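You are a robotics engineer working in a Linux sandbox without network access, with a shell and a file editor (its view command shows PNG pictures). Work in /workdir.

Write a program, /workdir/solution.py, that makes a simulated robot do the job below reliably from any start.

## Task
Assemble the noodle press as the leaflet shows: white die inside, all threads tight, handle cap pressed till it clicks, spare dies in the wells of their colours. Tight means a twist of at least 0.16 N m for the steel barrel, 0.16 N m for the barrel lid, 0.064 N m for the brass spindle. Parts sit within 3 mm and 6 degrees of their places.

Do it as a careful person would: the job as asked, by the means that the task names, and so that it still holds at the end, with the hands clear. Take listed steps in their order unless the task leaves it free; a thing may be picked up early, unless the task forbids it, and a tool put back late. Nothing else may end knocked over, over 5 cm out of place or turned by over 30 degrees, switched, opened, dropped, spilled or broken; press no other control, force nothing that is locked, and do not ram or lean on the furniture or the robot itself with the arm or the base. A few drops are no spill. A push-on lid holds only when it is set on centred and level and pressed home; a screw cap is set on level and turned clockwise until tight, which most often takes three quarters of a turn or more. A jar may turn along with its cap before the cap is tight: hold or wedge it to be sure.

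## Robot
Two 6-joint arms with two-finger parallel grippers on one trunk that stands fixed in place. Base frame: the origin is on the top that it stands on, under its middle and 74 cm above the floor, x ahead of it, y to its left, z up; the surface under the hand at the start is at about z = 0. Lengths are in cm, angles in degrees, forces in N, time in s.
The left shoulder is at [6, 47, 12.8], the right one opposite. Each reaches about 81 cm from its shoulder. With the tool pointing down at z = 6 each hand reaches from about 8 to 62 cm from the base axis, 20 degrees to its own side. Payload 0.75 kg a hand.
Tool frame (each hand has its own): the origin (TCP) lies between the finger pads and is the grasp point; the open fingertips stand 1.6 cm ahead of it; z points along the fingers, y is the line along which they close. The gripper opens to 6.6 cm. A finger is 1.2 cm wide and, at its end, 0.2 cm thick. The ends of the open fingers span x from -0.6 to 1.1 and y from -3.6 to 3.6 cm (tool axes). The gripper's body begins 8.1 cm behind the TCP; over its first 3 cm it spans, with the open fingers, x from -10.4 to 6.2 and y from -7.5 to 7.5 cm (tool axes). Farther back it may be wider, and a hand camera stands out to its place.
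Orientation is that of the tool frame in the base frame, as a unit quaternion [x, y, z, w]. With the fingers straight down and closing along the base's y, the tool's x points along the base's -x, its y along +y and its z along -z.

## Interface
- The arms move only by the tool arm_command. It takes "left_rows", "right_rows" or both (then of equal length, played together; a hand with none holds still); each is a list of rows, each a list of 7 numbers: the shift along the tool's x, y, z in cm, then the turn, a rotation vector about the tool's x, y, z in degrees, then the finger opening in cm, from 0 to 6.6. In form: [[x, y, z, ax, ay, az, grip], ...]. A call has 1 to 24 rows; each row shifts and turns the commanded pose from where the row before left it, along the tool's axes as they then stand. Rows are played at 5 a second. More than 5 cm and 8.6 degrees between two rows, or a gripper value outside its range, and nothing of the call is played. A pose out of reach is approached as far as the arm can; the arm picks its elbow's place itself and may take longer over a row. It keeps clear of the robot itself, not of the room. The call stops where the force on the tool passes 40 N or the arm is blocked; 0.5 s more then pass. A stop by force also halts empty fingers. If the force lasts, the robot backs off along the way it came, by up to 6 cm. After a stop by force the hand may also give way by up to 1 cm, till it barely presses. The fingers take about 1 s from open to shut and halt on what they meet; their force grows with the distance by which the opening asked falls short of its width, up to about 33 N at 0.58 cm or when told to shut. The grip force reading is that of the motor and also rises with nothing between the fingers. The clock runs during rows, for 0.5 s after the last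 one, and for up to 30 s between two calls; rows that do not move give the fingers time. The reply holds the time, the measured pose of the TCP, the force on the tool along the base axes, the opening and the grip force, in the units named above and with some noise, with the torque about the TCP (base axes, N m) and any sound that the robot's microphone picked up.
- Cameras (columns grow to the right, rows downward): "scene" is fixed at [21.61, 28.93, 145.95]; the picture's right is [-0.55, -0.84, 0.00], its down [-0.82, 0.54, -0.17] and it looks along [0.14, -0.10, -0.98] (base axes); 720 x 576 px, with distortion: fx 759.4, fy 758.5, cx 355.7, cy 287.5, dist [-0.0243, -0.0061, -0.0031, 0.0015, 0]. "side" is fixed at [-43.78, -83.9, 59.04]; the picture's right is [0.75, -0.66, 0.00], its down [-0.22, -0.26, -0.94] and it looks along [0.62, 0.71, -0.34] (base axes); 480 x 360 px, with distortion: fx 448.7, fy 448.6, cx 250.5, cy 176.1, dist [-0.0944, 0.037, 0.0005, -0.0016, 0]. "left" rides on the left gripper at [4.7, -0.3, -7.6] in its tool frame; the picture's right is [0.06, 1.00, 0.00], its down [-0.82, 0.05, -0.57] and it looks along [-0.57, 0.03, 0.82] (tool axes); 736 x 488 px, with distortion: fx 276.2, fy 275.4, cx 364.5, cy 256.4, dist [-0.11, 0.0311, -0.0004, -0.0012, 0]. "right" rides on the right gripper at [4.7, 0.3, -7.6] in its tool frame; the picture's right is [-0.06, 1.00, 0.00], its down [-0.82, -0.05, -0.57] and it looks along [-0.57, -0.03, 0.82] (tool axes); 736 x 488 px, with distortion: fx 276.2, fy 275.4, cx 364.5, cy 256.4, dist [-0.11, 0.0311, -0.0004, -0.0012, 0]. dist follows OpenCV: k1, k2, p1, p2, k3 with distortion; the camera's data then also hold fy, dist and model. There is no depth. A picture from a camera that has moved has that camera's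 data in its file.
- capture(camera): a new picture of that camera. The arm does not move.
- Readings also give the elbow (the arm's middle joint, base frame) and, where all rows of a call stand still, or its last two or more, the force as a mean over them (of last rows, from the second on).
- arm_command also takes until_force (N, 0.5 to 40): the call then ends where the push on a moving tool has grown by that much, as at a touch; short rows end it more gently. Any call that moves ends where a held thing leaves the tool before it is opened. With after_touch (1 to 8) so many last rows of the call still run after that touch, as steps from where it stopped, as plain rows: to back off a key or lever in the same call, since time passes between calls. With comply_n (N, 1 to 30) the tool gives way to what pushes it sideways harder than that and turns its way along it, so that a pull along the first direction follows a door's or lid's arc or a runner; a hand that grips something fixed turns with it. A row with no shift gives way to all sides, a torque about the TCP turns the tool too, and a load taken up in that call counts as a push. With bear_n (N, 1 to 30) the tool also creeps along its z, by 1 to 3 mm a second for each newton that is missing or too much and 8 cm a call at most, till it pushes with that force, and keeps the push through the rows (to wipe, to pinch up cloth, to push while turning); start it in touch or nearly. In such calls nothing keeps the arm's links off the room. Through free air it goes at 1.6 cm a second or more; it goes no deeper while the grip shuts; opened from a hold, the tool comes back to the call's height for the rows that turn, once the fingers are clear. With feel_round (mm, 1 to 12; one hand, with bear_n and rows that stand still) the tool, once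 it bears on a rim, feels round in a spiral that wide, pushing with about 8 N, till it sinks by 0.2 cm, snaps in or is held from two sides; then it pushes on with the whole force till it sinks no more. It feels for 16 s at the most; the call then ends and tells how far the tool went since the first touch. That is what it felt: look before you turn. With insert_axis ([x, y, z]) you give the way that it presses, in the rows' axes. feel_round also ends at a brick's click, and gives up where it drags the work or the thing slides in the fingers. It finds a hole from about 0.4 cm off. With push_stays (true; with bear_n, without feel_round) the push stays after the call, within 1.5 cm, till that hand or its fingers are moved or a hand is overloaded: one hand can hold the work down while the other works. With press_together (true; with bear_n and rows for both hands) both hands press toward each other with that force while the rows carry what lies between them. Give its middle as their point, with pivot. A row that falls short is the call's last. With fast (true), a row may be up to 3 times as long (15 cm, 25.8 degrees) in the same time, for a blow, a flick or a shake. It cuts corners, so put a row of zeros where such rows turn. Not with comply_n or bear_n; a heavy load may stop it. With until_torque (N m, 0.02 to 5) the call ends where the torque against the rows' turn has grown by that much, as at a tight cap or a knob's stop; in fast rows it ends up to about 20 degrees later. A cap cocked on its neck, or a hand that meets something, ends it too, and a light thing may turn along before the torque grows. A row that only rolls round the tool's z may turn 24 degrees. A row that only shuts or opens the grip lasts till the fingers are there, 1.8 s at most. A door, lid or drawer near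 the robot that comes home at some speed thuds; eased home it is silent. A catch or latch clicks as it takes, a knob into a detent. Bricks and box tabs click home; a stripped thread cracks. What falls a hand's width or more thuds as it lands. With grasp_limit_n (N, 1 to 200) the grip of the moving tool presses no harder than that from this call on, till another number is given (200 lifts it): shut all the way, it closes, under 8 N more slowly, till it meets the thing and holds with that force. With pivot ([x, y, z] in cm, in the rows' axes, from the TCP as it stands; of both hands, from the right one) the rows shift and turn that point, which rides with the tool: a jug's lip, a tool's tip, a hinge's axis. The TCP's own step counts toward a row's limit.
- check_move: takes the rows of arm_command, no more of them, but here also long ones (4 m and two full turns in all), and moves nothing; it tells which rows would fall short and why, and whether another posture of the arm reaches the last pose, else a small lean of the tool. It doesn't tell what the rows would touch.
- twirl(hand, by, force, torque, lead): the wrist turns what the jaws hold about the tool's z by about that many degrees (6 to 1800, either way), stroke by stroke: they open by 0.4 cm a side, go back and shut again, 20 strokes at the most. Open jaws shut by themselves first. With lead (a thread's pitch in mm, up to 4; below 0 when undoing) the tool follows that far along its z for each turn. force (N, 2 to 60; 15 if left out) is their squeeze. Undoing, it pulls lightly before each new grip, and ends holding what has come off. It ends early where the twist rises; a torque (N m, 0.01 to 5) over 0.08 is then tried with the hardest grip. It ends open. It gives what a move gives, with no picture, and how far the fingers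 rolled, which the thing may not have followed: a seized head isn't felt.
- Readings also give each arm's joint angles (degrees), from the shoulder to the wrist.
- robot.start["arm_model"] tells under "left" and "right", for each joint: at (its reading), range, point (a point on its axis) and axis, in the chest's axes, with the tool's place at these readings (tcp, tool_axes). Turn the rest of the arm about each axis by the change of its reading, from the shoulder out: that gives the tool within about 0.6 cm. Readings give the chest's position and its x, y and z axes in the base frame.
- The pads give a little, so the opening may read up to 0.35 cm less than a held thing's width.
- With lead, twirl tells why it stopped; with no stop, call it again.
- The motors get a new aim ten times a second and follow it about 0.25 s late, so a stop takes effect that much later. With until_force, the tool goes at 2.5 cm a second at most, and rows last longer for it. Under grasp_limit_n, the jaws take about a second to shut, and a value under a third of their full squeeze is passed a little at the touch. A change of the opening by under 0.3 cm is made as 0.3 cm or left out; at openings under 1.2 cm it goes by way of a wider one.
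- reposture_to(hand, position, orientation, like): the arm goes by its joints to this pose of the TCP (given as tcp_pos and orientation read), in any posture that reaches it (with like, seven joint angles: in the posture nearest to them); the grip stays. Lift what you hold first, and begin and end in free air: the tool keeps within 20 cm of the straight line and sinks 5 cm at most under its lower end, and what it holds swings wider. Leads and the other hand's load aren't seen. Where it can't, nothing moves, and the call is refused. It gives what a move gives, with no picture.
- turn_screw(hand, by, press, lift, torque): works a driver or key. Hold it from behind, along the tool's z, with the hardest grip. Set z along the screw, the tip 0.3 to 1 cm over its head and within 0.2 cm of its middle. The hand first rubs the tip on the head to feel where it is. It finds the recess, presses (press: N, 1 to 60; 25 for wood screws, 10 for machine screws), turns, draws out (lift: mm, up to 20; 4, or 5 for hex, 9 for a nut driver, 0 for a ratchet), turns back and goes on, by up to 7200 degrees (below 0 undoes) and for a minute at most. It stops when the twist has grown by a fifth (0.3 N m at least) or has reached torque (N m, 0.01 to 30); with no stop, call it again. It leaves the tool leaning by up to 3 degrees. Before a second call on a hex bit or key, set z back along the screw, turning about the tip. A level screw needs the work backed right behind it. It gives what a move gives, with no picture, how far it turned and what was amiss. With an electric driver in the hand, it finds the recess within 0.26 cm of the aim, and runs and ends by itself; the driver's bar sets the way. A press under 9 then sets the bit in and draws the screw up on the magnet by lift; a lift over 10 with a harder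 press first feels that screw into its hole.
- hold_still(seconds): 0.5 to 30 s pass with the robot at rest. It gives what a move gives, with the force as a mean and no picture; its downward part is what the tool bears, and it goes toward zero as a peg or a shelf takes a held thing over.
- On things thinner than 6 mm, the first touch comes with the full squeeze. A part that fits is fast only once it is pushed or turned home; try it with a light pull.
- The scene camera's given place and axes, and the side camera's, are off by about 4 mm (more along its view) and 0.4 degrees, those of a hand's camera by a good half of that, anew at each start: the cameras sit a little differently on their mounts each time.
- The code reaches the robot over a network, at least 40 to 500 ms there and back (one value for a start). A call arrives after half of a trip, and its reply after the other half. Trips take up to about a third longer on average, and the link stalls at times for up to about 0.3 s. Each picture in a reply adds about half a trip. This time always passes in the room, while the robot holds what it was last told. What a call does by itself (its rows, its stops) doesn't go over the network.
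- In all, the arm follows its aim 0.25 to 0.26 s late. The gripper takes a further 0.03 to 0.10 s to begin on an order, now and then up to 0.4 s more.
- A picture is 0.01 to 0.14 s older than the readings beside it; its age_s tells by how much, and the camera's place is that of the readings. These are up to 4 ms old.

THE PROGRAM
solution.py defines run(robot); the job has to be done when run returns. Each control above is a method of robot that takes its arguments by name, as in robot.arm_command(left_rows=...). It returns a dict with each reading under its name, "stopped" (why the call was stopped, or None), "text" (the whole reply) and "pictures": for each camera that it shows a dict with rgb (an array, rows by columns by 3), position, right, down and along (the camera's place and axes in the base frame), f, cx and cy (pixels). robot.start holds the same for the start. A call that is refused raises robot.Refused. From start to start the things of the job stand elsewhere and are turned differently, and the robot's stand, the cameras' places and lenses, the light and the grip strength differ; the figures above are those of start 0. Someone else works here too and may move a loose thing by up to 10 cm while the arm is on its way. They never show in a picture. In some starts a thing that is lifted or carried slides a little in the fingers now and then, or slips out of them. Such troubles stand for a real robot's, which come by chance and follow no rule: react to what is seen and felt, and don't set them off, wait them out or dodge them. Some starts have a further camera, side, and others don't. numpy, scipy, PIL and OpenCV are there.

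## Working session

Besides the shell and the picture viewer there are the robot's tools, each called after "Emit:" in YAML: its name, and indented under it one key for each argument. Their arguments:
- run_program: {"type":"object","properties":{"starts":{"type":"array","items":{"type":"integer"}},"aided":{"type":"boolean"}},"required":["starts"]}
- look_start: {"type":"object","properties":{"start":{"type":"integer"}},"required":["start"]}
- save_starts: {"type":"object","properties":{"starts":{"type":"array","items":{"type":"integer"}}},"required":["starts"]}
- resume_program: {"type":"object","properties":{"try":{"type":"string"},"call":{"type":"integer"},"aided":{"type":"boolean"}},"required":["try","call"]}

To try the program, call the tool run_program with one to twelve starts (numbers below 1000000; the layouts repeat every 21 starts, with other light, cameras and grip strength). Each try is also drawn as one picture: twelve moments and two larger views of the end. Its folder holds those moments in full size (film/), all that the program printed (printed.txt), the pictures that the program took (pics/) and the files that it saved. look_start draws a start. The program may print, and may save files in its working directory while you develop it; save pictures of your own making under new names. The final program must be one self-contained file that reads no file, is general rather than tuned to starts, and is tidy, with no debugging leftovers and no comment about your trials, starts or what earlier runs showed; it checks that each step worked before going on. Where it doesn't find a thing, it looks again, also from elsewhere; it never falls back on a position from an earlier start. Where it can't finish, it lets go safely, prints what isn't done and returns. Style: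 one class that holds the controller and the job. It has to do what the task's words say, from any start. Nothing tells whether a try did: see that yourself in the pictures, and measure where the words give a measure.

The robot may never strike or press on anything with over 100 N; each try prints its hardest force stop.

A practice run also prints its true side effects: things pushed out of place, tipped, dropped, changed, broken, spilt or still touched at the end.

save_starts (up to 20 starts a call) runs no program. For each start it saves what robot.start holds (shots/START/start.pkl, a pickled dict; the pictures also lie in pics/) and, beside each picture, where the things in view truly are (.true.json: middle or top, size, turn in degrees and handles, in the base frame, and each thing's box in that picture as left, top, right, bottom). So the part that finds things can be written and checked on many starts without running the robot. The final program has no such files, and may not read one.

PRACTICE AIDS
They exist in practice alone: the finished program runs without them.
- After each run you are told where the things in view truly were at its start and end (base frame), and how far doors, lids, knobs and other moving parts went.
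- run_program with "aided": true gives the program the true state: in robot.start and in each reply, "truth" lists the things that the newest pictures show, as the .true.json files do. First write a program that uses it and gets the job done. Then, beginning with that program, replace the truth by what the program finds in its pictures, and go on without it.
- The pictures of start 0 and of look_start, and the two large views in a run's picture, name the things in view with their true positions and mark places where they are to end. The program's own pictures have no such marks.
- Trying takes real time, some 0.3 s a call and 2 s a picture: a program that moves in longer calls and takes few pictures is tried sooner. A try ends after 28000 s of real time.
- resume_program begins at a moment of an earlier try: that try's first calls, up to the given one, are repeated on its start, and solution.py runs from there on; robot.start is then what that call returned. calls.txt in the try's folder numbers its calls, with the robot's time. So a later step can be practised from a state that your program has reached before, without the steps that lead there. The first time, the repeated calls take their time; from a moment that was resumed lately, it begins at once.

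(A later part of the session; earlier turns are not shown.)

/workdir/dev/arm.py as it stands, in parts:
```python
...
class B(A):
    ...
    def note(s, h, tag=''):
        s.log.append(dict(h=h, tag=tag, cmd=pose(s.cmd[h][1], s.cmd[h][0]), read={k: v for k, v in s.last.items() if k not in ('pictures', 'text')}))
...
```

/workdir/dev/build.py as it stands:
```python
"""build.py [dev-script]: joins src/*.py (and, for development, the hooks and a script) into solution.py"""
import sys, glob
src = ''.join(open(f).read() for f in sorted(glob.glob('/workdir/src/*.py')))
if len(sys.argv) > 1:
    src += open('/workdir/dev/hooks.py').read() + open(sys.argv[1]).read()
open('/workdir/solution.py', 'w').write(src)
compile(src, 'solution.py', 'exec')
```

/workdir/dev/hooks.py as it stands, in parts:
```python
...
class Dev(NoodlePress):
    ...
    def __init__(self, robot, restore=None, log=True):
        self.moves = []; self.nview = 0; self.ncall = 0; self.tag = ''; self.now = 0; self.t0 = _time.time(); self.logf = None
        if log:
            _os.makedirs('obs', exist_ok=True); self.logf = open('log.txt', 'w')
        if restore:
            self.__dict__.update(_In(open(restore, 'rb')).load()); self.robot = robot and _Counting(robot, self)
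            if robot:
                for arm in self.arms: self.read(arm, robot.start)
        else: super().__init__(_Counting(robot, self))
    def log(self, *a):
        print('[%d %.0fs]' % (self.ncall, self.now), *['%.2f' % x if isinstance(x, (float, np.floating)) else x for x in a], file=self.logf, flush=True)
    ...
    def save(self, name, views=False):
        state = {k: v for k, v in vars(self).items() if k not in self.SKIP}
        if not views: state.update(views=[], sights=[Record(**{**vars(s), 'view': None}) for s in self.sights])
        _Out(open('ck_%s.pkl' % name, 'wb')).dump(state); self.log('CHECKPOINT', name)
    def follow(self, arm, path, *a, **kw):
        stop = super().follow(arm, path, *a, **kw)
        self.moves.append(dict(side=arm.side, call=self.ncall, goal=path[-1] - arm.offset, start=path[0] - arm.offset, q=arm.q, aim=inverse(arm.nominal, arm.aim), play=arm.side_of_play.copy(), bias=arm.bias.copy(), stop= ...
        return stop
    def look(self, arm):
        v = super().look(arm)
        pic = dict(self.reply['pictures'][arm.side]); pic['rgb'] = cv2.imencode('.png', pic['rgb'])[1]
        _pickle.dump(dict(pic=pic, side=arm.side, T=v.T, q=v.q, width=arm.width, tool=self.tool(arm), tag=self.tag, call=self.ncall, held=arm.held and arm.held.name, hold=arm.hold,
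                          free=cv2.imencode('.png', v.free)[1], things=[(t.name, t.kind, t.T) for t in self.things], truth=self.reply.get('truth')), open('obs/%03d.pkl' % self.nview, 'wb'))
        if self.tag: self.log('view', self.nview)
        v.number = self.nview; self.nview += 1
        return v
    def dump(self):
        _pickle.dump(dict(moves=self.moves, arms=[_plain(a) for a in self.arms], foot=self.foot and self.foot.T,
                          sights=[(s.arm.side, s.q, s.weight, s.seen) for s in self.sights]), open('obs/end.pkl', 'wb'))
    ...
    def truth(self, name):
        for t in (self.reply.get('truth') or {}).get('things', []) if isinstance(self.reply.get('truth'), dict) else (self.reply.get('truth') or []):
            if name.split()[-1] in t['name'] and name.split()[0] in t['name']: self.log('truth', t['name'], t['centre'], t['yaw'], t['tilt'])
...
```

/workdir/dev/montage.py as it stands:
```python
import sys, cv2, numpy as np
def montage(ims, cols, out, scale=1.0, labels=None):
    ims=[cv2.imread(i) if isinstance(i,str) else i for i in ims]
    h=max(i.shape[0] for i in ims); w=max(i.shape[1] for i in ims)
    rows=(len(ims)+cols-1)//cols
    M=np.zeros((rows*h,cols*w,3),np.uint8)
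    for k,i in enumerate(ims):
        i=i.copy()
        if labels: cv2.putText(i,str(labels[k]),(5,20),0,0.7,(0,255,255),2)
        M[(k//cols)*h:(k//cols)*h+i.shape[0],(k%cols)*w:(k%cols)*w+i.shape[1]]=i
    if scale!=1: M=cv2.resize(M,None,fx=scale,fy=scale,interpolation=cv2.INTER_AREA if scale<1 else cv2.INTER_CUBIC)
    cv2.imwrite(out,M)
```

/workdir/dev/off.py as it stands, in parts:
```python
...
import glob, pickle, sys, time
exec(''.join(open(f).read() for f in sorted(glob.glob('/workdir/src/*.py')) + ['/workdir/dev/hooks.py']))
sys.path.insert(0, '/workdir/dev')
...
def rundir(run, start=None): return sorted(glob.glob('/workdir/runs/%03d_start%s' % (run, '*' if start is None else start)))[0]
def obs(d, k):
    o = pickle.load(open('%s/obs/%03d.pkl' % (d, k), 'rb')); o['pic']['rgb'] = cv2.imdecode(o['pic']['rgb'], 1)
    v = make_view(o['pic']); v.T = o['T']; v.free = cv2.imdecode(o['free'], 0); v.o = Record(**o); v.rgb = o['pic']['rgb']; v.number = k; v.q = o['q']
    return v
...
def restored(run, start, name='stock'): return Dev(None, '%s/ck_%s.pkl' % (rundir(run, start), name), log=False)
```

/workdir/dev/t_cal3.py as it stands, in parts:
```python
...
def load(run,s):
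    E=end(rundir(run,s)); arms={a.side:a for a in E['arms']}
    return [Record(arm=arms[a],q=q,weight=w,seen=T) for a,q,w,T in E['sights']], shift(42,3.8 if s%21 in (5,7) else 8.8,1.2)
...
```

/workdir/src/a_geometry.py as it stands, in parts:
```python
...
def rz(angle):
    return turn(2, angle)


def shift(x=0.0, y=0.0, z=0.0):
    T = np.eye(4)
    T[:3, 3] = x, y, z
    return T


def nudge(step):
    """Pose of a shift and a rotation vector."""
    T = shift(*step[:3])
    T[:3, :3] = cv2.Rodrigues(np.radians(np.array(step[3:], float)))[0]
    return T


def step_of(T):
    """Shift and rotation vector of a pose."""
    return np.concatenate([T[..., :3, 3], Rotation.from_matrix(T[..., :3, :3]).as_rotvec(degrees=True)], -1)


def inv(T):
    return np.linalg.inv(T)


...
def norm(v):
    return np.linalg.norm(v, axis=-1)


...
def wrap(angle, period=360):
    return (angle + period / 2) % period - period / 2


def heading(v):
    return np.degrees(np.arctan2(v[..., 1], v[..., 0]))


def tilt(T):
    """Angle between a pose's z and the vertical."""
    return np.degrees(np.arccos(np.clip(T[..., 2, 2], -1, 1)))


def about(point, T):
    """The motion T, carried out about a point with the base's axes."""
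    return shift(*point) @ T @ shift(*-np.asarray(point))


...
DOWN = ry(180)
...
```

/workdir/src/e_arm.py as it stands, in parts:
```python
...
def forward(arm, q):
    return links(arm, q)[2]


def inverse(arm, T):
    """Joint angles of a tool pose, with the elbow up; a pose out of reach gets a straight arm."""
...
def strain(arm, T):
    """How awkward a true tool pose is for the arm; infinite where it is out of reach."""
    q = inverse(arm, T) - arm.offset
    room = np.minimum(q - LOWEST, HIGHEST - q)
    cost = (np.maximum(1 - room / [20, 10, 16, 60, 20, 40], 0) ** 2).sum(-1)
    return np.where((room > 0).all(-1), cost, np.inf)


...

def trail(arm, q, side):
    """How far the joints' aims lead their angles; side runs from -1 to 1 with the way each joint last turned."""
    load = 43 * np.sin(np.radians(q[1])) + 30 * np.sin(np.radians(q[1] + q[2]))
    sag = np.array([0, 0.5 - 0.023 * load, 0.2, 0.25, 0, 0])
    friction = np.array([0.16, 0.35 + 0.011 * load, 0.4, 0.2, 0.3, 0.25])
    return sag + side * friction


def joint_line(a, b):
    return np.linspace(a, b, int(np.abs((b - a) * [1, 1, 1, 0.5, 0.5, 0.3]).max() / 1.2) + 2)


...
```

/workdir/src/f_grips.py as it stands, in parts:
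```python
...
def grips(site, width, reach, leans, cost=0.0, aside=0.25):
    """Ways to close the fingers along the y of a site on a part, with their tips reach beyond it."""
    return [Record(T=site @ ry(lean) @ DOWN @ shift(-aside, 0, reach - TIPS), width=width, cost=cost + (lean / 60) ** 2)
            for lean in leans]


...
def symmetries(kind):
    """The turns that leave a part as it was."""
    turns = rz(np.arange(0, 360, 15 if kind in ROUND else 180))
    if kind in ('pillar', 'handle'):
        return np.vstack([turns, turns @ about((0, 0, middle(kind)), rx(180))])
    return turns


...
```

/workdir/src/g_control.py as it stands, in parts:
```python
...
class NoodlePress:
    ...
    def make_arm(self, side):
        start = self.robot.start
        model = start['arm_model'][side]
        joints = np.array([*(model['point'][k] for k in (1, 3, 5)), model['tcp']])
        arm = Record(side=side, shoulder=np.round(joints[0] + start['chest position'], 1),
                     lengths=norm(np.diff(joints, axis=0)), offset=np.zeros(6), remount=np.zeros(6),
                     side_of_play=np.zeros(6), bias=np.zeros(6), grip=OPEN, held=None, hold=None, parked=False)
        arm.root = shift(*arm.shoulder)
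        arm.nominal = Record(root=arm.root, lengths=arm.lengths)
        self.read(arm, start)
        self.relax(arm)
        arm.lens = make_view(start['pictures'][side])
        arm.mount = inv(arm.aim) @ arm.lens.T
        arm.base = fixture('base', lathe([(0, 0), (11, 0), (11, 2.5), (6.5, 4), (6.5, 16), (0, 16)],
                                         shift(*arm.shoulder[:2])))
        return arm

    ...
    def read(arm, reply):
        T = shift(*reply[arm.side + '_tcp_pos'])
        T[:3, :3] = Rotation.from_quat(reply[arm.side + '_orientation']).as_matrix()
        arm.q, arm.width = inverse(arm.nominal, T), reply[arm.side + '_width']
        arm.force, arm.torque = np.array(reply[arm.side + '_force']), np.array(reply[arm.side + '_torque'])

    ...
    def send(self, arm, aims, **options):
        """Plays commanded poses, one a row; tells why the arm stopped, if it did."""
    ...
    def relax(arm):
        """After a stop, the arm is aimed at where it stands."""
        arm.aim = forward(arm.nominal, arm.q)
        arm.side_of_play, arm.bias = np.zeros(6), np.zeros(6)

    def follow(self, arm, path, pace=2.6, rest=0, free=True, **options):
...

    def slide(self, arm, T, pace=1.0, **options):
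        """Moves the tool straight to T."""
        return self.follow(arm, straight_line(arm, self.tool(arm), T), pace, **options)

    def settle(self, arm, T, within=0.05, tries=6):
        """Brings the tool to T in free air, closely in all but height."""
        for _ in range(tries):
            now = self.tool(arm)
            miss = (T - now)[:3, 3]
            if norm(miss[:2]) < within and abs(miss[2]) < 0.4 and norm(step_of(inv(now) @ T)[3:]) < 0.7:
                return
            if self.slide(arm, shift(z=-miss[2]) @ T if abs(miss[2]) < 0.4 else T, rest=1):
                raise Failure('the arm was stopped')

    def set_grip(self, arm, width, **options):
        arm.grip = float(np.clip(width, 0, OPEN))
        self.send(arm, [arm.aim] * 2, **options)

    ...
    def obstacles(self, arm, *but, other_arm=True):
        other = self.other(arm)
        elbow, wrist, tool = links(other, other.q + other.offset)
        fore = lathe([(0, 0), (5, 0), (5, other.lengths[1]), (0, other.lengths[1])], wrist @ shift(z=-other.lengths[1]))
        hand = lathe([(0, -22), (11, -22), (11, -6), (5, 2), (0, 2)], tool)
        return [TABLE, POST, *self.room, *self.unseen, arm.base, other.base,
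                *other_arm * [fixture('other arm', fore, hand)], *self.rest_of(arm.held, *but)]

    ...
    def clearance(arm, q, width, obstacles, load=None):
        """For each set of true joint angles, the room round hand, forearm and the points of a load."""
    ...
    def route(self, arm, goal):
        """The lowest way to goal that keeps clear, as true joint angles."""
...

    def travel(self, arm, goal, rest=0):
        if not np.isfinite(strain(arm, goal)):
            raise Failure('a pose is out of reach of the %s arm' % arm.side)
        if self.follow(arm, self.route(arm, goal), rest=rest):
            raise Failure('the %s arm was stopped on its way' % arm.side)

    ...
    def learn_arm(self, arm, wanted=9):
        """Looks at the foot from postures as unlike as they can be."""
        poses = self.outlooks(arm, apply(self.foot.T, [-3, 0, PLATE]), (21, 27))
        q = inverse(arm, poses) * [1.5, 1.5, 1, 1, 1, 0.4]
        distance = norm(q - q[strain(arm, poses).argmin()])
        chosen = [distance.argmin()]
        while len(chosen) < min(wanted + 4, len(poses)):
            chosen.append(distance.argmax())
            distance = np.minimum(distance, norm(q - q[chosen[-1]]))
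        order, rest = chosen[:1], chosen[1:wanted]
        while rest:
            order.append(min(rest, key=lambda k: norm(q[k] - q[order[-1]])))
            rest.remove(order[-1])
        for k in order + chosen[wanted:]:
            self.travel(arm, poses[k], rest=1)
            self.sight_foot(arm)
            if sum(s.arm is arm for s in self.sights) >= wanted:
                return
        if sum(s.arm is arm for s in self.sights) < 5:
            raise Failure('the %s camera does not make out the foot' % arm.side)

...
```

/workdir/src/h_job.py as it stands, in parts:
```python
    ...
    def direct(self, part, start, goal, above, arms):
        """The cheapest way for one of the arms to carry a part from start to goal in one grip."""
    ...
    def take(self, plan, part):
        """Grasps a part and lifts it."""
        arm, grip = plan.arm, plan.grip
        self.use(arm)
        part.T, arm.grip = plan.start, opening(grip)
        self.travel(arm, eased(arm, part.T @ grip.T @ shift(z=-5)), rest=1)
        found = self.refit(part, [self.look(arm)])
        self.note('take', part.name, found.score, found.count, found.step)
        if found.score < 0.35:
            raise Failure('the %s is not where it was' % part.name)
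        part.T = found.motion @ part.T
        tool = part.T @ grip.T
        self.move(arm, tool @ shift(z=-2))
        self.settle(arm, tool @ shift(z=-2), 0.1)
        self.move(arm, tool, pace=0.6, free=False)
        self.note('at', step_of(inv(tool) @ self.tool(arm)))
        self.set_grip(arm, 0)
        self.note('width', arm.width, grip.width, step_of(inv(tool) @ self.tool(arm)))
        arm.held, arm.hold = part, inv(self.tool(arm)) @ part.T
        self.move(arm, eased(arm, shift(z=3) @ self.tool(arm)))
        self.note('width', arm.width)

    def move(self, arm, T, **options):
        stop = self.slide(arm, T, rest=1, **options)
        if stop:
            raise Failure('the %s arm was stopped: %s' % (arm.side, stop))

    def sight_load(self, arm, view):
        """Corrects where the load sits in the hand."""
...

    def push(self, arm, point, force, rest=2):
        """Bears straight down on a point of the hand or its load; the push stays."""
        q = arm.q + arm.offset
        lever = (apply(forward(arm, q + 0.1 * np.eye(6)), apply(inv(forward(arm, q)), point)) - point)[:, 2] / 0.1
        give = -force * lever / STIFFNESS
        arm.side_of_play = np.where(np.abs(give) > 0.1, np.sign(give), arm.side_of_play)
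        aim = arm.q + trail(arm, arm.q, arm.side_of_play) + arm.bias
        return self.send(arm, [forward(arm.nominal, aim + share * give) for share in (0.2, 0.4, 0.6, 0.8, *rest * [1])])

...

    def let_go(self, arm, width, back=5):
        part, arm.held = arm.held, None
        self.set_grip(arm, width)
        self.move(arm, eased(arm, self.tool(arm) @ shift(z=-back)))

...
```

View /workdir/start0/pics/000_scene.png

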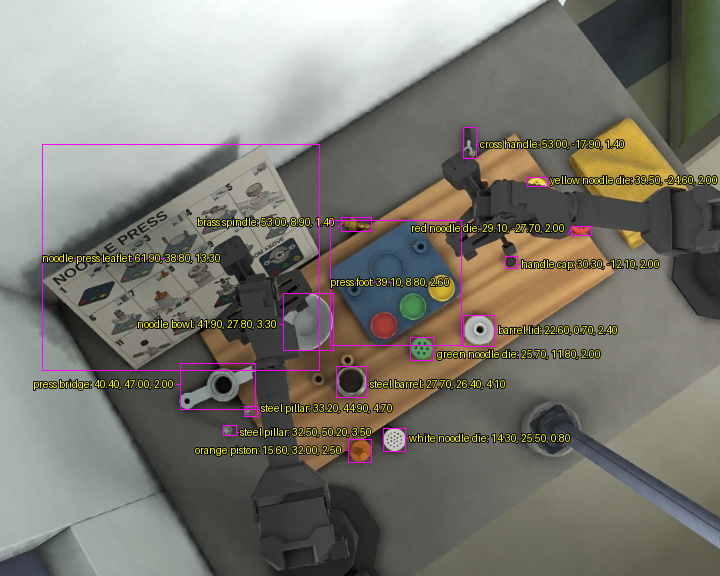

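```bash
cd /workdir; ls runs; ls out | head -50; ls runs/012_start9 runs/012_start9/obs runs/015_start9; grep -v "None | $" runs/012_start9/log.txt | cut -c1-220 | head -120
```

```text
003_start0
004_start0
005_start1
005_start2
005_start3
006_start0
006_start4
007_start19
008_start0
009_start0
009_start1
009_start12
009_start7
010_start13
010_start5
010_start9
011_start9
012_start9
013_start9
014_start9
015_start9
a.txt
b.txt
cal.pkl
foot.pkl
foot2.pkl
foot3.pkl
m.png
m0.png
m1.png
m2.png
m3.png
runs/012_start9:
calls.txt
ck_barrel_on.pkl
ck_s0.pkl
ck_s1.pkl
ck_s2.pkl
ck_s3.pkl
ck_s4.pkl
ck_s5.pkl
film
film.png
log.txt
obs
pics
printed.txt
solution.py

runs/012_start9/obs:
038.pkl
039.pkl
040.pkl
041.pkl
042.pkl
043.pkl
044.pkl
045.pkl
046.pkl
047.pkl
048.pkl
049.pkl
050.pkl
051.pkl
052.pkl
053.pkl
054.pkl
055.pkl
056.pkl
057.pkl
058.pkl
059.pkl
060.pkl
061.pkl
062.pkl
063.pkl
064.pkl
065.pkl
066.pkl
067.pkl
068.pkl
end.pkl

runs/015_start9:
calls.txt
ck_b0.pkl
film
film.png
log.txt
obs
pics
printed.txt
rec.pkl
solution.py
[90 197s] ===== bowl
[92 201s] view 38
[92 201s] take bowl 0.80 223 [-0.09 -0.29  0.16  0.97  0.72 -0.03]
[96 206s] at [ 0.01 -0.05 -0.11  0.2   0.1   0.04]
[97 208s] width 0.27 0.40 [-0.02 -0.06  0.03 -0.03  0.13 -0.43]
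[98 210s] width 0.27
[100 214s] view 39
[100 214s] load 0.78 174 [-0.19 -0.1   0.25 -0.94  1.53  1.19]
[100 214s] press 0.72 379 [-0.03  0.03  0.   -0.   -0.    0.  ]
[103 217s] over [-0.01  0.02  0.49  0.1   0.09  0.1 ] [ 2.9 -4.7 -1.8]
[104 217s] view 40
[105 219s] down [ 0.    0.16  0.21  0.09  0.31 -0.2 ] [-0.9  0.8  4.1]
[106 219s] view 41
[106 219s] truth noodle bowl [42.0, 8.8, 4.7] 96.00 1
[109 223s] view 42
[109 223s] after 0.78 227 [-0.23 -0.    0.36  0.24  0.32  0.  ]
[109 223s] truth noodle bowl [42.0, 8.8, 4.7] 96.00 0
[109 223s] CHECKPOINT s0
[109 223s] ===== pillar
[111 228s] view 43
[111 228s] take pillar 0.79 97 [ 0.01 -0.05 -0.03 -1.61  0.13  0.  ]
[117 236s] at [-0.13  0.06 -0.1  -0.07 -0.25  0.18]
[118 237s] width 1.69 1.80 [-0.15  0.02  0.01 -0.07 -0.41  0.18]
[119 239s] width 1.69
[121 244s] view 44
[121 244s] load 0.70 94 [-0.03  0.09 -0.01  0.51 -0.27  0.21]
[121 244s] press 0.81 131 [-0.03  0.05  0.    0.   -0.   -0.05]
[128 252s] over [-0.06  0.03  1.46  0.19  0.09 -0.  ] [ 1.8 -2.2 -1.8]
[129 252s] view 45
[130 255s] down [ 0.18 -0.02  0.09 -0.11 -0.51  0.12] [ 1.2 -1.   0.4]
[131 255s] view 46
[131 255s] truth steel pillar [31.5, 24.8, 4.7] -90.00 0
[131 255s] truth steel pillar [42.1, 1.1, 6.3] 34.00 1
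[134 259s] view 47
[134 259s] after 0.72 86 [-0.07  0.03 -0.13  0.77  0.96  0.01]
[134 259s] truth steel pillar [31.5, 24.8, 4.7] -90.00 0
[134 259s] truth steel pillar [42.0, 1.2, 6.2] 34.00 0
[134 259s] CHECKPOINT s1
[134 259s] ===== pillar
[136 262s] view 48
[136 262s] take pillar 0.68 98 [-0.11 -0.04 -0.05 -0.39  2.35  0.02]
[138 266s] at [-0.06  0.01  0.01 -0.06  0.11 -0.51]
[139 268s] width 1.67 1.80 [-0.01 -0.01  0.07  0.06  0.12 -0.62]
[140 270s] width 1.67
[142 272s] view 49
[142 272s] load 0.50 70 [-0.02  0.05 -0.12  0.43 -3.47  0.11]
[142 272s] press 0.78 306 [ 0.   -0.02 -0.02 -0.   -0.   -0.01]
[147 278s] over [-0.03  0.02  1.22  0.17  0.12  0.26] [ 3.4 -2.6 -2.8]
[148 278s] view 50
[149 281s] down [-0.06 -0.01  0.22 -0.25  0.11 -0.01] [-0.2  1.1  1.2]
[150 281s] view 51
[150 281s] truth steel pillar [42.1, 16.4, 6.4] -42.00 0
[150 281s] truth steel pillar [42.0, 1.2, 6.2] 34.00 0
[153 284s] view 52
[153 284s] after 0.75 89 [ 0.05 -0.05 -0.13 -0.34 -0.14  0.  ]
[153 284s] truth steel pillar [42.1, 16.4, 6.2] -42.00 0
[153 284s] truth steel pillar [42.0, 1.1, 6.2] 34.00 0
[153 284s] CHECKPOINT s2
[153 284s] ===== bridge
[155 288s] view 53
[155 288s] take bridge 0.79 643 [-0.    0.    0.05  0.44  0.26  0.12]
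[157 292s] at [-0.04 -0.04 -0.08 -0.04 -0.41  0.19]
[158 294s] width 4.99 4.90 [-0.   -0.1   0.04 -0.06 -0.05  0.19]
[159 296s] width 4.99
[161 302s] view 54
[161 302s] load 0.73 695 [ 0.   -0.03  0.01  0.03 -0.33  0.2 ]
[161 302s] press 0.70 258 [-0.01  0.01 -0.03 -0.    0.    0.02]
[164 306s] over [-0.01  0.    1.29 -0.15  0.05 -0.17] [ 1.7 -2.1 -2.5]
[165 306s] view 55
[166 308s] down [-0.01  0.03 -0.04 -0.04 -0.07  0.24] [ 1.4 -1.6  1.2]
[167 308s] view 56
[167 308s] truth press bridge [42.1, 8.8, 9.3] 90.00 0
[170 312s] view 57
[170 312s] after 0.76 611 [ 0.02  0.01 -0.12  0.03  0.25  0.26]
[170 312s] truth press bridge [42.0, 8.8, 9.3] 90.00 0
[170 312s] CHECKPOINT s3
[170 312s] ===== white die
[172 316s] view 58
[172 316s] take white die 0.79 113 [-0.07  0.    0.11 -0.42  0.94 -0.53]
[176 322s] at [-0.05 -0.1  -0.12  0.13  0.12  0.15]
[177 324s] width 4.03 4.20 [-0.06 -0.05 -0.08  0.14  0.15 -0.09]
[178 325s] width 4.03
[180 331s] view 59
[180 331s] load 0.73 120 [-0.03  0.    0.16 -0.19  0.13 -0.1 ]
[180 331s] press 0.80 313 [ 0.01 -0.03 -0.02  0.   -0.   -0.04]
[182 333s] over [-0.03 -0.01  1.14 -0.27 -0.08 -0.34] [ 1.5 -0.2  0.4]
[183 333s] view 60
[184 336s] down [ 0.11  0.08  0.02  0.25  0.31 -0.23] [-0.3 -1.1  0.8]
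[185 336s] view 61
[185 336s] truth white noodle die [42.0, 8.8, 10.4] 5.00 1
[188 339s] view 62
[188 339s] after 0.83 124 [-0.19 -0.14  0.36  0.06 -1.75 -0.  ]
[188 339s] truth white noodle die [42.0, 8.8, 10.3] 5.00 0
[188 339s] CHECKPOINT s4
[188 339s] ===== barrel
[190 343s] view 63
[190 343s] take barrel 0.80 288 [ 0.08  0.04  0.23  0.68 -1.13  0.02]
[193 348s] at [ 0.04  0.03 -0.09 -0.35  0.3  -0.07]
[194 349s] width 4.91 4.82 [ 0.03  0.02 -0.04 -0.35  0.3  -0.07]
[195 351s] width 4.91
[198 359s] view 64
[198 359s] load 0.70 318 [ 0.05  0.09 -0.04 -0.46 -2.44  0.12]
[198 359s] press 0.77 278 [-0.02  0.02 -0.03  0.    0.    0.02]
[204 366s] over [-0.01  0.03  1.18 -0.03  0.02  0.01] [-4.   3.7 -3.3]
[205 366s] view 65
[206 368s] down [ 0.14  0.02 -0.26  0.09 -0.1   0.19] [ 5.7 -5.1 -0.2]
[208 370s] felt 2 0.28 [ 0.19  0.05  9.06 -0.04 -0.44  0.09] [ 2.8 -3.3  3.9] 4.91
[209 370s] view 66
[209 370s] truth steel barrel [42.3, 8.8, 13.1] -12.00 2
[209 370s] truth barrel lid [22.5, 2.7, 2.4] 83.00 0
[209 370s] CHECKPOINT barrel_on
[210 432s] twirl {'hand': 'left', 'by': 720, 'force': 20, 'torque': 0.22, 'lead': 2} None | fingers rolled: 203.0 strokes: 5
[210 432s] [   0.16   -0.19   11.05 -169.73   59.22    5.36] 6.61 [0.05 0.05 0.02]
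[211 432s] view 67
[211 432s] truth steel barrel [42.0, 8.9, 12.8] 149.00 0
[211 432s] truth barrel lid [22.5, 2.7, 2.4] 83.00 0
[214 436s] view 68
[214 436s] after 0.79 262 [ 0.15  0.02  0.5  -0.51 -0.62 -0.  ]
[214 436s] truth steel barrel [42.0, 8.9, 12.8] 149.00 0
[214 436s] truth barrel lid [22.5, 2.7, 2.4] 83.00 0
```

```bash
cd /workdir/dev; cat > /tmp/a.py <<'E'
import pickle, numpy as np
np.set_printoptions(linewidth=200, suppress=True, precision=2)
rec=pickle.load(open('/workdir/runs/015_start9/rec.pkl','rb'))
d=np.array([np.delete(r[4],2)-r[3] for r in rec]); print('joint reading - IK: mean',d.mean(0),'std',d.std(0))
for k in range(0,len(rec),5):
    a=rec[k][2]; print((a-rec[0][2])[0].round(2), *[ (a-np.delete(rec[k+j][4],2)) for j in (0,2,4)])
print(rec[0][2])
E
python3 /tmp/a.py; cat ../runs/015_start9/printed.txt | tail -20; tail -5 ../runs/015_start9/calls.txt | cut -c1-300
```

```text
joint reading - IK: mean [ 51.06 -11.21  11.19   3.2    0.05   3.85] std [2.07 0.04 0.06 2.03 0.07 1.97]
0.0 [-50.97  10.5  -11.27  -3.21  -0.04  -3.66] [-50.97  10.5  -11.27  -3.21  -0.04  -3.66] [-50.97  10.5  -11.37  -3.21  -0.14  -3.66]
0.15 [-50.82  10.35 -11.22  -3.06  -0.29  -3.51] [-50.72  10.35 -11.22  -3.06  -0.29  -3.51] [-50.72  10.25 -11.12  -3.06  -0.39  -3.51]
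-0.15 [-51.12  10.55 -11.52  -3.36  -0.09  -3.91] [-51.22  10.55 -11.52  -3.36  -0.09  -4.01] [-51.22  10.55 -11.52  -3.36   0.01  -4.01]
0.3 [-50.47  10.1  -11.17  -2.91  -0.34  -3.16] [-50.37  10.1  -11.27  -2.91  -0.34  -3.06] [-50.27  10.1  -11.47  -2.91  -0.24  -3.06]
-0.3 [-51.27  10.7  -12.07  -3.71   0.36  -4.06] [-51.37  10.7  -11.97  -3.81   0.36  -4.06] [-51.47  10.7  -11.87  -3.81   0.26  -4.06]
0.6 [-50.07   9.8  -11.17  -2.01  -0.24  -2.86] [-49.97   9.8  -11.27  -1.91  -0.14  -2.86] [-49.97   9.9  -11.47  -1.91  -0.04  -2.86]
-0.6 [-52.07  10.9  -11.87  -4.11   0.06  -4.76] [-52.07  10.9  -11.77  -4.21   0.06  -4.86] [-52.17  10.8  -11.57  -4.21   0.06  -4.86]
1.2 [-48.97   9.   -11.07  -0.91  -0.34  -1.96] [-48.77   9.1  -11.37  -0.81  -0.24  -1.86] [-48.77   9.3  -11.47  -0.81  -0.14  -1.86]
-1.2 [-53.17  11.1  -12.17  -5.41   0.36  -5.86] [-53.17  10.9  -11.77  -5.61   0.06  -5.96] [-53.27  10.7  -11.57  -5.61  -0.04  -5.96]
2.4 [-46.47   8.9  -10.97   1.29  -0.44   0.74] [-46.37   9.1  -11.17   1.39  -0.34   0.74] [-46.27   9.3  -11.37   1.39  -0.24   0.74]
-2.4 [-55.67  11.1  -12.07  -7.61   0.36  -8.46] [-55.67  11.   -11.87  -7.71   0.16  -8.46] [-55.77  10.9  -11.67  -7.81   0.16  -8.46]
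0.0 [-51.17   8.7  -10.87  -3.41  -0.64  -3.76] [-51.17   8.8  -10.97  -3.31  -0.54  -3.66] [-51.07   9.   -11.17  -3.31  -0.54  -3.66]
[-25.47  25.8   76.03  -1.61  76.96  -1.86]
real 587 robot 720 calls 382
378 716.6 s arm_command
379 717.9 s arm_command
380 719.1 s arm_command
381 720.3 s arm_command
382 720.4 s capture
```

```bash
cd /workdir; cp -r src /tmp/src_ctx3; python3 - <<'E'
import re
p='src/e_arm.py'; s=open(p).read()
a=s.index('def trail('); b=s.index('def joint_line')
s=s[:a]+'''def trail(arm, q, play):
    """How far the joints' aims have to lead their angles; play runs from -1 to 1 with the way each joint turns."""
    load = 43 * np.sin(np.radians(q[1])) + 30 * np.sin(np.radians(q[1] + q[2]))
    sag = np.array([0, 0.5 - 0.023 * load, 0.2, 0.25, 0, 0])
    friction = np.array([0.16, 0.35 + 0.011 * load, 0.4, 0.2, 0.3, 0.25])
    return sag + arm.bias + play * np.maximum(friction + arm.drag, 0)


'''+s[b:]
open(p,'w').write(s)
p='src/g_control.py'; s=open(p).read()
s=s.replace("side_of_play=np.zeros(6), bias=np.zeros(6), grip","drag=np.zeros(6), bias=np.zeros(6), grip")
s=s.replace('''        arm.aim = forward(arm.nominal, arm.q)
        arm.side_of_play, arm.bias = np.zeros(6), np.zeros(6)
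''','''        arm.aim = forward(arm.nominal, arm.q)
''')
a=s.index('    def follow('); b=s.index('    def slide(')
s=s[:a]+'''    def follow(self, arm, path, pace=2.6, rest=1, free=True, **options):
        """Runs along true joint angles at pace cm a row, leading each joint by its sag and friction.

        In free air, what the joints miss at the end corrects those two.
        """
        steps = step_of(inv(forward(arm, path[:-1])) @ forward(arm, path[1:]))
        way = np.r_[0, np.cumsum(np.maximum(norm(steps[:, :3]), norm(steps[:, 3:]) / 2.8) + 1e-9)]
        count = int(way[-1] / pace) + 1
        shares = np.ones(count) if count < 3 else np.r_[0.5, np.ones(count - 1), 0.5, 0.15]
        marks = way[-1] * np.cumsum(shares) / shares.sum()
        aims, last, play = [], arm.q, np.zeros(6)
        for q in np.stack([np.interp(marks, way, angles) for angles in path.T], 1) - arm.offset:
            play, last = np.clip(play + (q - last) / 0.1, -1, 1), q
            aims.append(forward(arm.nominal, q + trail(arm, q, play)))
        stop = self.send(arm, aims + rest * aims[-1:] + [forward(arm.nominal, q + trail(arm, q, 0))], **options)
        arm.miss = q - arm.q
        if free and not stop:
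            arm.bias += 0.35 * arm.miss
            arm.drag = np.clip(arm.drag + 0.25 * arm.miss * play, -0.6, 0.8)
        return stop

'''+s[b:]
s=s.replace("if abs(miss[2]) < 0.4 else T, rest=1)","if abs(miss[2]) < 0.4 else T, rest=2)")
s=s.replace("def travel(self, arm, goal, rest=0):","def travel(self, arm, goal):").replace("self.route(arm, goal), rest=rest)","self.route(arm, goal))")
s=s.replace("self.travel(arm, poses[k], rest=1)","self.travel(arm, poses[k])")
open(p,'w').write(s)

p='src/h_job.py'; s=open(p).read()
s=s.replace("shift(z=-5)), rest=1)","shift(z=-5)))").replace("self.slide(arm, T, rest=1, **options)","self.slide(arm, T, **options)")
a=s.index('    def push('); b=s.index('    def let_go(')
s=s[:a]+'''    def hover(self, arm, goal, height):
        """Brings the load that high over its goal, and corrects by sight."""
        self.travel(arm, shift(z=height + 0.8) @ goal @ inv(arm.hold))
        view = self.look(arm)
        self.sight_load(arm, view)
        tool = shift(z=height) @ goal @ inv(arm.hold)
        self.move(arm, tool, pace=0.5)
        self.settle(arm, tool)
        self.note('over', step_of(inv(goal) @ arm.held.T), arm.force)

    def sink(self, arm, goal, deepest=-0.5, firmness=0.35):
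        """Lowers the load toward its goal till it rests on something; tells how much higher it stays."""
        height = arm.held.T[2, 3] - goal[2, 3]
        while height > deepest:
            height -= 0.3
            self.move(arm, shift(z=height) @ goal @ inv(arm.hold), pace=0.2, free=False)
            self.note('sink', height, step_of(inv(goal) @ arm.held.T), arm.force)
            if arm.held.T[2, 3] - goal[2, 3] > height + firmness:
                break
        return arm.held.T[2, 3] - goal[2, 3]

    def swing(self, arm, axis, tools, obstacles):
        """For each of the tool poses, how far it can be turned clockwise about an upright axis."""
        poses = about(axis, rz(-np.arange(0, 310, 10)))[None] @ tools[:, None]
        q = inverse(arm, poses)
        good = np.isfinite(strain(arm, poses))
        good[:, 1:] &= np.abs(np.diff(q, axis=1)).max(2) < 30
        good[good] = self.clearance(arm, q[good], arm.width, obstacles) > 0.1
        return 10 * (np.cumprod(good, 1).sum(1) - 1)

    def twist(self, arm, axis, start, angle, lead, **options):
        """Turns the tool about an upright axis to that angle clockwise from start, bearing down along the thread."""
        now = wrap(heading(start[:, 1]) - heading(self.tool(arm)[:, 1]) - angle) + angle
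        angles = np.linspace(now, angle, int(abs(angle - now) / 3) + 2)
        poses = np.array([shift(z=-0.2 - lead * a / 360) @ about(axis, rz(-a)) @ start for a in angles])
        return self.follow(arm, inverse(arm, poses), free=False, **options)

'''+s[b:]
open(p,'w').write(s)

p='dev/hooks.py'; s=open(p).read()
s=s.replace("play=arm.side_of_play.copy(), ","drag=arm.drag.copy(), ")
s=s.replace("            if robot:\n","            for arm in self.arms: arm.drag = getattr(arm, 'drag', np.zeros(6))\n            if robot:\n")
open(p,'w').write(s)
E
cat > dev/x4.py <<'E'
def twist_grip(kind, lean):
    z, reach = {'barrel': (4.3, 1.3), 'lid': (0.7, 0.45), 'spindle': (3.25, 0.42)}[kind]
    return grips(shift(z=z), 1, reach, [lean], aside=0)[0]
def turn_on(d, arm, part, span, lead, step, limit, total):
    axis = part.T[:3, 3]; T = d.tool(arm); a = 0; high = False
    while a < span:
        a += 2 if high else step
        stop = d.twist(arm, axis, T, a, lead, pace=2, rest=2); tq = arm.torque[2]; high = abs(tq) > 0.45 * limit
        d.log('tw %.0f miss %.2f z %.2f' % (total + a, arm.miss[5], d.tool(arm)[2, 3]), arm.torque, arm.force, arm.width)
        if stop or abs(tq) > limit:
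            d.twist(arm, axis, T, a - 6, lead, pace=1, rest=2); d.log('back', arm.miss[5], arm.torque)
            return a, True
    return a, False
def screw(d, arm, part, width, lead, step, limit, total=0):
    for n in range(6):
        if not arm.held:
            tools = np.vstack([part.T @ symmetries(part.kind) @ twist_grip(part.kind, lean).T for lean in (0, 10, -10, 20, -20)])
            spans = d.swing(arm, part.T[:3, 3], tools, d.obstacles(arm, part)); k = (spans - 2 * tilt(tools @ DOWN)).argmax(); T, span = tools[k], spans[k]
            d.follow(arm, joint_line(arm.q + arm.offset, inverse(arm, T)), pace=3)
            d.settle(arm, T, 0.08); d.set_grip(arm, 0)
        else:
            span = d.swing(arm, part.T[:3, 3], d.tool(arm)[None], d.obstacles(arm, *d.things))[0]
        held, arm.held = arm.held, None
        d.log('stroke', span, 'lean', tilt(d.tool(arm) @ DOWN), arm.q)
        a, tight = turn_on(d, arm, part, span, lead, step, limit, total); total += a
        d.set_grip(arm, width); part.T = shift(z=-lead * a / 360) @ part.T
        d.look(arm); d.truth(part.name); d.truth('press bridge')
        if tight: break
        d.save('%s%d' % (part.kind, n))
def run(robot):
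    d = Dev(robot, '/workdir/runs/015_start9/ck_b0.pkl'); d.tag = 'job'; arm = d.left
    try:
        part = d.part('barrel')
        screw(d, arm, part, 6, 0.3, 20, 0.24, 480)
        part.T = d.foot.T @ shift(z=8.27); d.let_go(arm, 6); d.look(arm); d.save('s5')
        part = d.part('piston'); goal = d.foot.T @ shift(z=10.8)
        plan = d.direct(part, part.T, goal, 4, d.arms); d.take(plan, part)
        d.hover(arm, plan.goal, 3.7); d.look(arm); d.sink(arm, plan.goal, 0); d.look(arm); d.truth('orange piston')
        d.let_go(arm, 2.0); part.T = d.foot.T @ shift(z=10); d.look(arm); d.truth('orange piston'); d.save('s6')
        part = d.part('lid'); goal = d.foot.T @ shift(z=13.3)
        plan = d.direct(part, part.T, goal, 2, [arm]); d.take(plan, part)
        goal = d.foot.T @ shift(z=13.3); tools = goal @ symmetries('lid') @ plan.grip.T
        goal = (goal @ symmetries('lid'))[d.swing(arm, goal[:3, 3], tools, d.obstacles(arm)).argmax()]
        d.hover(arm, goal, 1.3); d.look(arm); d.sink(arm, goal); d.look(arm); d.truth('barrel lid'); d.save('lid_on')
        screw(d, arm, part, 6.6, 0.3, 20, 0.24)
        d.let_go(arm, 6.6); d.look(arm); d.truth('barrel lid'); d.save('s7')
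    except Exception: d.log(_tb.format_exc()); print('FAILED')
    finally:
        d.dump(); print('real %.0f robot %.0f calls %d' % (_time.time() - d.t0, d.now, d.ncall))
E
cat > dev/mock.py <<'E'
"""mock.py RUN START CK script: runs a dev script against a perfect, contact-free fake robot, to catch coding errors"""
from off import *
import os
class Fake:
    Refused = ValueError
    def __init__(self, d, pic):
        self.aim = {a.side: a.aim.copy() for a in d.arms}; self.w = {a.side: a.width for a in d.arms}; self.d = d; self.t = 0; self.pic = pic; self.start = self.reply()
    def reply(self):
        r = dict(time=self.t, stopped=None, text='ok')
        for a in self.d.arms:
            q = inverse(a.nominal, self.aim[a.side]); T = self.T = forward(a.nominal, q - trail(a, q, 0)); s = a.side
            r.update({s + '_tcp_pos': T[:3, 3], s + '_orientation': Rotation.from_matrix(T[:3, :3]).as_quat(), s + '_width': self.w[s], s + '_force': np.zeros(3), s + '_torque': np.zeros(3)})
            C = T @ a.mount; r.setdefault('pictures', {})[s] = {**self.pic, 'position': C[:3, 3], 'right': C[:3, 0], 'down': C[:3, 1], 'along': C[:3, 2]}
        return r
    def arm_command(self, **kw):
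        for s in ('left', 'right'):
            for row in kw.get(s + '_rows', []): self.aim[s] = self.aim[s] @ nudge(row[:6]); self.w[s] = max(row[6], 1.0); self.t += 0.2
        self.t += 0.7; return self.reply()
    def __getattr__(self, name): return lambda **kw: self.reply()
os.makedirs('/tmp/mock', exist_ok=True); os.chdir('/tmp/mock')
d0 = restored(int(sys.argv[1]), sys.argv[2], sys.argv[3]); pic = obs(rundir(12, 9), 40).o.pic
_fit = fit
def fit(things, views, frame, spread, *a, **kw):
    f = _fit(things, views, frame, spread, *a, **kw); return Record(motion=np.eye(4), step=np.zeros(6), score=0.8, count=200, information=f.information)
exec(open('/workdir/' + sys.argv[4]).read()); run(Fake(d0, pic))
E
cd dev; python3 mock.py 15 9 b0 dev/x4.py; grep -v "tw \|sink\|view" /tmp/mock/log.txt | cut -c1-200 | tail -50
```

```text
[314 10s] stroke 300 lean 0.02 [ -46.52   46.48   42.46   -0.99   90.07 -133.88]
[331 49s] CHECKPOINT barrel0
[334 59s] stroke 300 lean 0.01 [ -46.52   46.48   42.95   -0.99   89.59 -133.88]
[351 98s] CHECKPOINT barrel1
[354 108s] stroke 300 lean 0.01 [ -46.52   46.49   43.43   -0.99   89.11 -133.88]
[371 147s] CHECKPOINT barrel2
[374 157s] stroke 300 lean 0.01 [ -46.52   46.49   43.9    -0.99   88.64 -133.88]
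[391 196s] CHECKPOINT barrel3
[394 206s] stroke 300 lean 0.00 [ -46.52   46.51   44.36   -0.99   88.17 -133.88]
[411 245s] CHECKPOINT barrel4
[414 256s] stroke 300 lean 0.00 [ -46.52   46.52   44.81   -0.99   87.7  -133.88]
[431 294s] CHECKPOINT barrel5
[434 298s] CHECKPOINT s5
[436 302s] take piston 0.14 187 [ 0.02  0.76  0.04  3.   -0.13 -0.04]Traceback (most recent call last):
  File "<string>", line 37, in run
  File "<string>", line 1297, in take
off.Failure: the piston is not where it was

During handling of the above exception, another exception occurred:

Traceback (most recent call last):
  File "<string>", line 47, in run
NameError: name '_tb' is not defined

During handling of the above exception, another exception occurred:

Traceback (most recent call last):
  File "/workdir/dev/mock.py", line 25, in <module>
    exec(open('/workdir/' + sys.argv[4]).read()); run(Fake(d0, pic))
                                                  ~~~^^^^^^^^^^^^^^^
  File "<string>", line 49, in run
NameError: name '_time' is not defined. Did you mean: 'time'?
```

```bash
cd /workdir/dev; sed -i 's/^from off import \*/exec(open("\/workdir\/dev\/off.py").read())/' mock.py; python3 mock.py 15 9 b0 dev/x4.py; grep -v "tw \|sink\|view" /tmp/mock/log.txt | cut -c1-200 | tail -n +13 | head -30; cd ..; python3 dev/build.py dev/x4.py
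```

```text
real 20 robot 674 calls 603
[434 298s] CHECKPOINT s5
[436 302s] take piston 0.80 200 [0. 0. 0. 0. 0. 0.]
[438 307s] at [-0.   -0.    0.    0.01 -0.    0.  ]
[439 308s] width 1.00 1.40 [-0.   -0.    0.    0.01 -0.    0.  ]
[440 310s] width 1.00
[443 320s] load 0.80 200 [0. 0. 0. 0. 0. 0.]
[444 322s] over [ 0.    0.    3.71 -0.01  0.   -0.  ] [0. 0. 0.]
[462 345s] CHECKPOINT s6
[464 350s] take lid 0.80 200 [0. 0. 0. 0. 0. 0.]
[466 354s] at [ 0.    0.    0.   -0.    0.01  0.  ]
[467 355s] width 1.00 5.78 [ 0.    0.    0.   -0.    0.01  0.  ]
[468 358s] width 1.00
[471 365s] load 0.80 200 [0. 0. 0. 0. 0. 0.]
[472 367s] over [ 0.   0.   1.3 -0.   0.  -0. ] [0. 0. 0.]
[481 377s] CHECKPOINT lid_on
[481 377s] stroke 300 lean 0.01 [ -46.36   46.27   39.81   -1.     92.96 -133.74]
[498 416s] CHECKPOINT lid0
[503 435s] stroke 300 lean 0.00 [ -46.55   46.7    40.2    -1.     92.14 -133.92]
[520 473s] CHECKPOINT lid1
[523 484s] stroke 300 lean 0.00 [ -46.55   46.66   40.74   -1.     91.64 -133.92]
[540 523s] CHECKPOINT lid2
[543 533s] stroke 300 lean 0.00 [ -46.55   46.64   41.26   -0.99   91.14 -133.92]
[560 572s] CHECKPOINT lid3
[563 582s] stroke 300 lean 0.00 [ -46.55   46.62   41.77   -0.99   90.65 -133.92]
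[580 621s] CHECKPOINT lid4
[583 631s] stroke 300 lean 0.00 [ -46.55   46.6    42.27   -0.99   90.16 -133.92]
[600 670s] CHECKPOINT lid5
[603 674s] CHECKPOINT s7
```

Emit:
resume_program:
  try: "015_start9"
  call: 311
  aided: true

```text
start 9: the program ran to its end; ended at 885 s after 124 calls; force stops 0; side effects: none; picture: runs/016_start9/film.png
truly, at the start (base frame, cm): noodle bowl middle [40.6, 27.3, 3.3], turned 174.0 degrees; steel pillar middle [31.5, 24.8, 4.7], turned -90.0 degrees; steel pillar middle [48.5, 40.6, 4.7], turned -15.0 degrees; press bridge middle [36.7, 44.1, 2.1], turned 52.0 degrees; white noodle die middle [16.8, 36.2, 1.7], turned 122.0 degrees; red noodle die middle [23.0, 10.3, 2.0], turned -58.0 degrees; green noodle die middle [30.6, -15.8, 2.0], turned 24.0 degrees; yellow noodle die middle [49.8, -7.0, 2.0], turned -173.0 degrees; orange piston middle [25.9, 31.3, 3.1], turned -89.0 degrees; cross handle middle [26.3, -23.0, 1.8], turned -167.0 degrees; steel barrel middle [19.5, 23.0, 4.1], turned 172.0 degrees; barrel lid middle [22.5, 2.7, 2.4], turned 83.0 degrees; brass spindle middle [34.5, -5.2, 2.5], turned -7.0 degrees; handle cap middle [36.6, -24.0, 2.0], turned -180.0 degrees; pastry board middle [34.5, 8.8, 1.7], turned -90.0 degrees; press foot middle [39.1, 8.8, 2.6], turned -90.0 degrees
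truly, at the end (base frame, cm): noodle bowl middle [42.0, 8.8, 4.7], turned 95.0 degrees; steel pillar middle [42.1, 16.4, 6.2], turned -31.0 degrees; steel pillar middle [42.0, 1.2, 6.2], turned 35.0 degrees; press bridge middle [42.1, 8.8, 9.3], turned 90.0 degrees; red noodle die middle [23.0, 10.3, 2.0], turned -58.0 degrees; green noodle die middle [30.6, -15.8, 2.0], turned 24.0 degrees; yellow noodle die middle [49.8, -7.0, 2.0], turned -173.0 degrees; orange piston middle [42.0, 8.8, 13.0], turned 124.0 degrees; cross handle middle [26.3, -23.0, 1.8], turned -167.0 degrees; steel barrel middle [42.1, 8.8, 12.4], turned -12.0 degrees; barrel lid middle [42.1, 8.8, 15.6], turned -145.0 degrees; brass spindle middle [34.6, -4.9, 2.5], turned 73.0 degrees; handle cap middle [36.6, -24.0, 2.0], turned -180.0 degrees; yellow t-shirt middle [31.6, -41.2, 1.2], its own corners (two of the hem, then the upper outer ends) [[19.1, -34.1, 0.2], [20.4, -33.8, 1.2], [29.2, -42.2, 1.6], [29.7, -43.8, 0.5]], the middle of its top edge [21.8, -48.3, 0.9], 25% lying open; press foot middle [39.1, 8.8, 2.6], turned -90.0 degrees; pastry board middle [34.5, 8.8, 1.7], turned -90.0 degrees
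real 517 robot 885 calls 435
```

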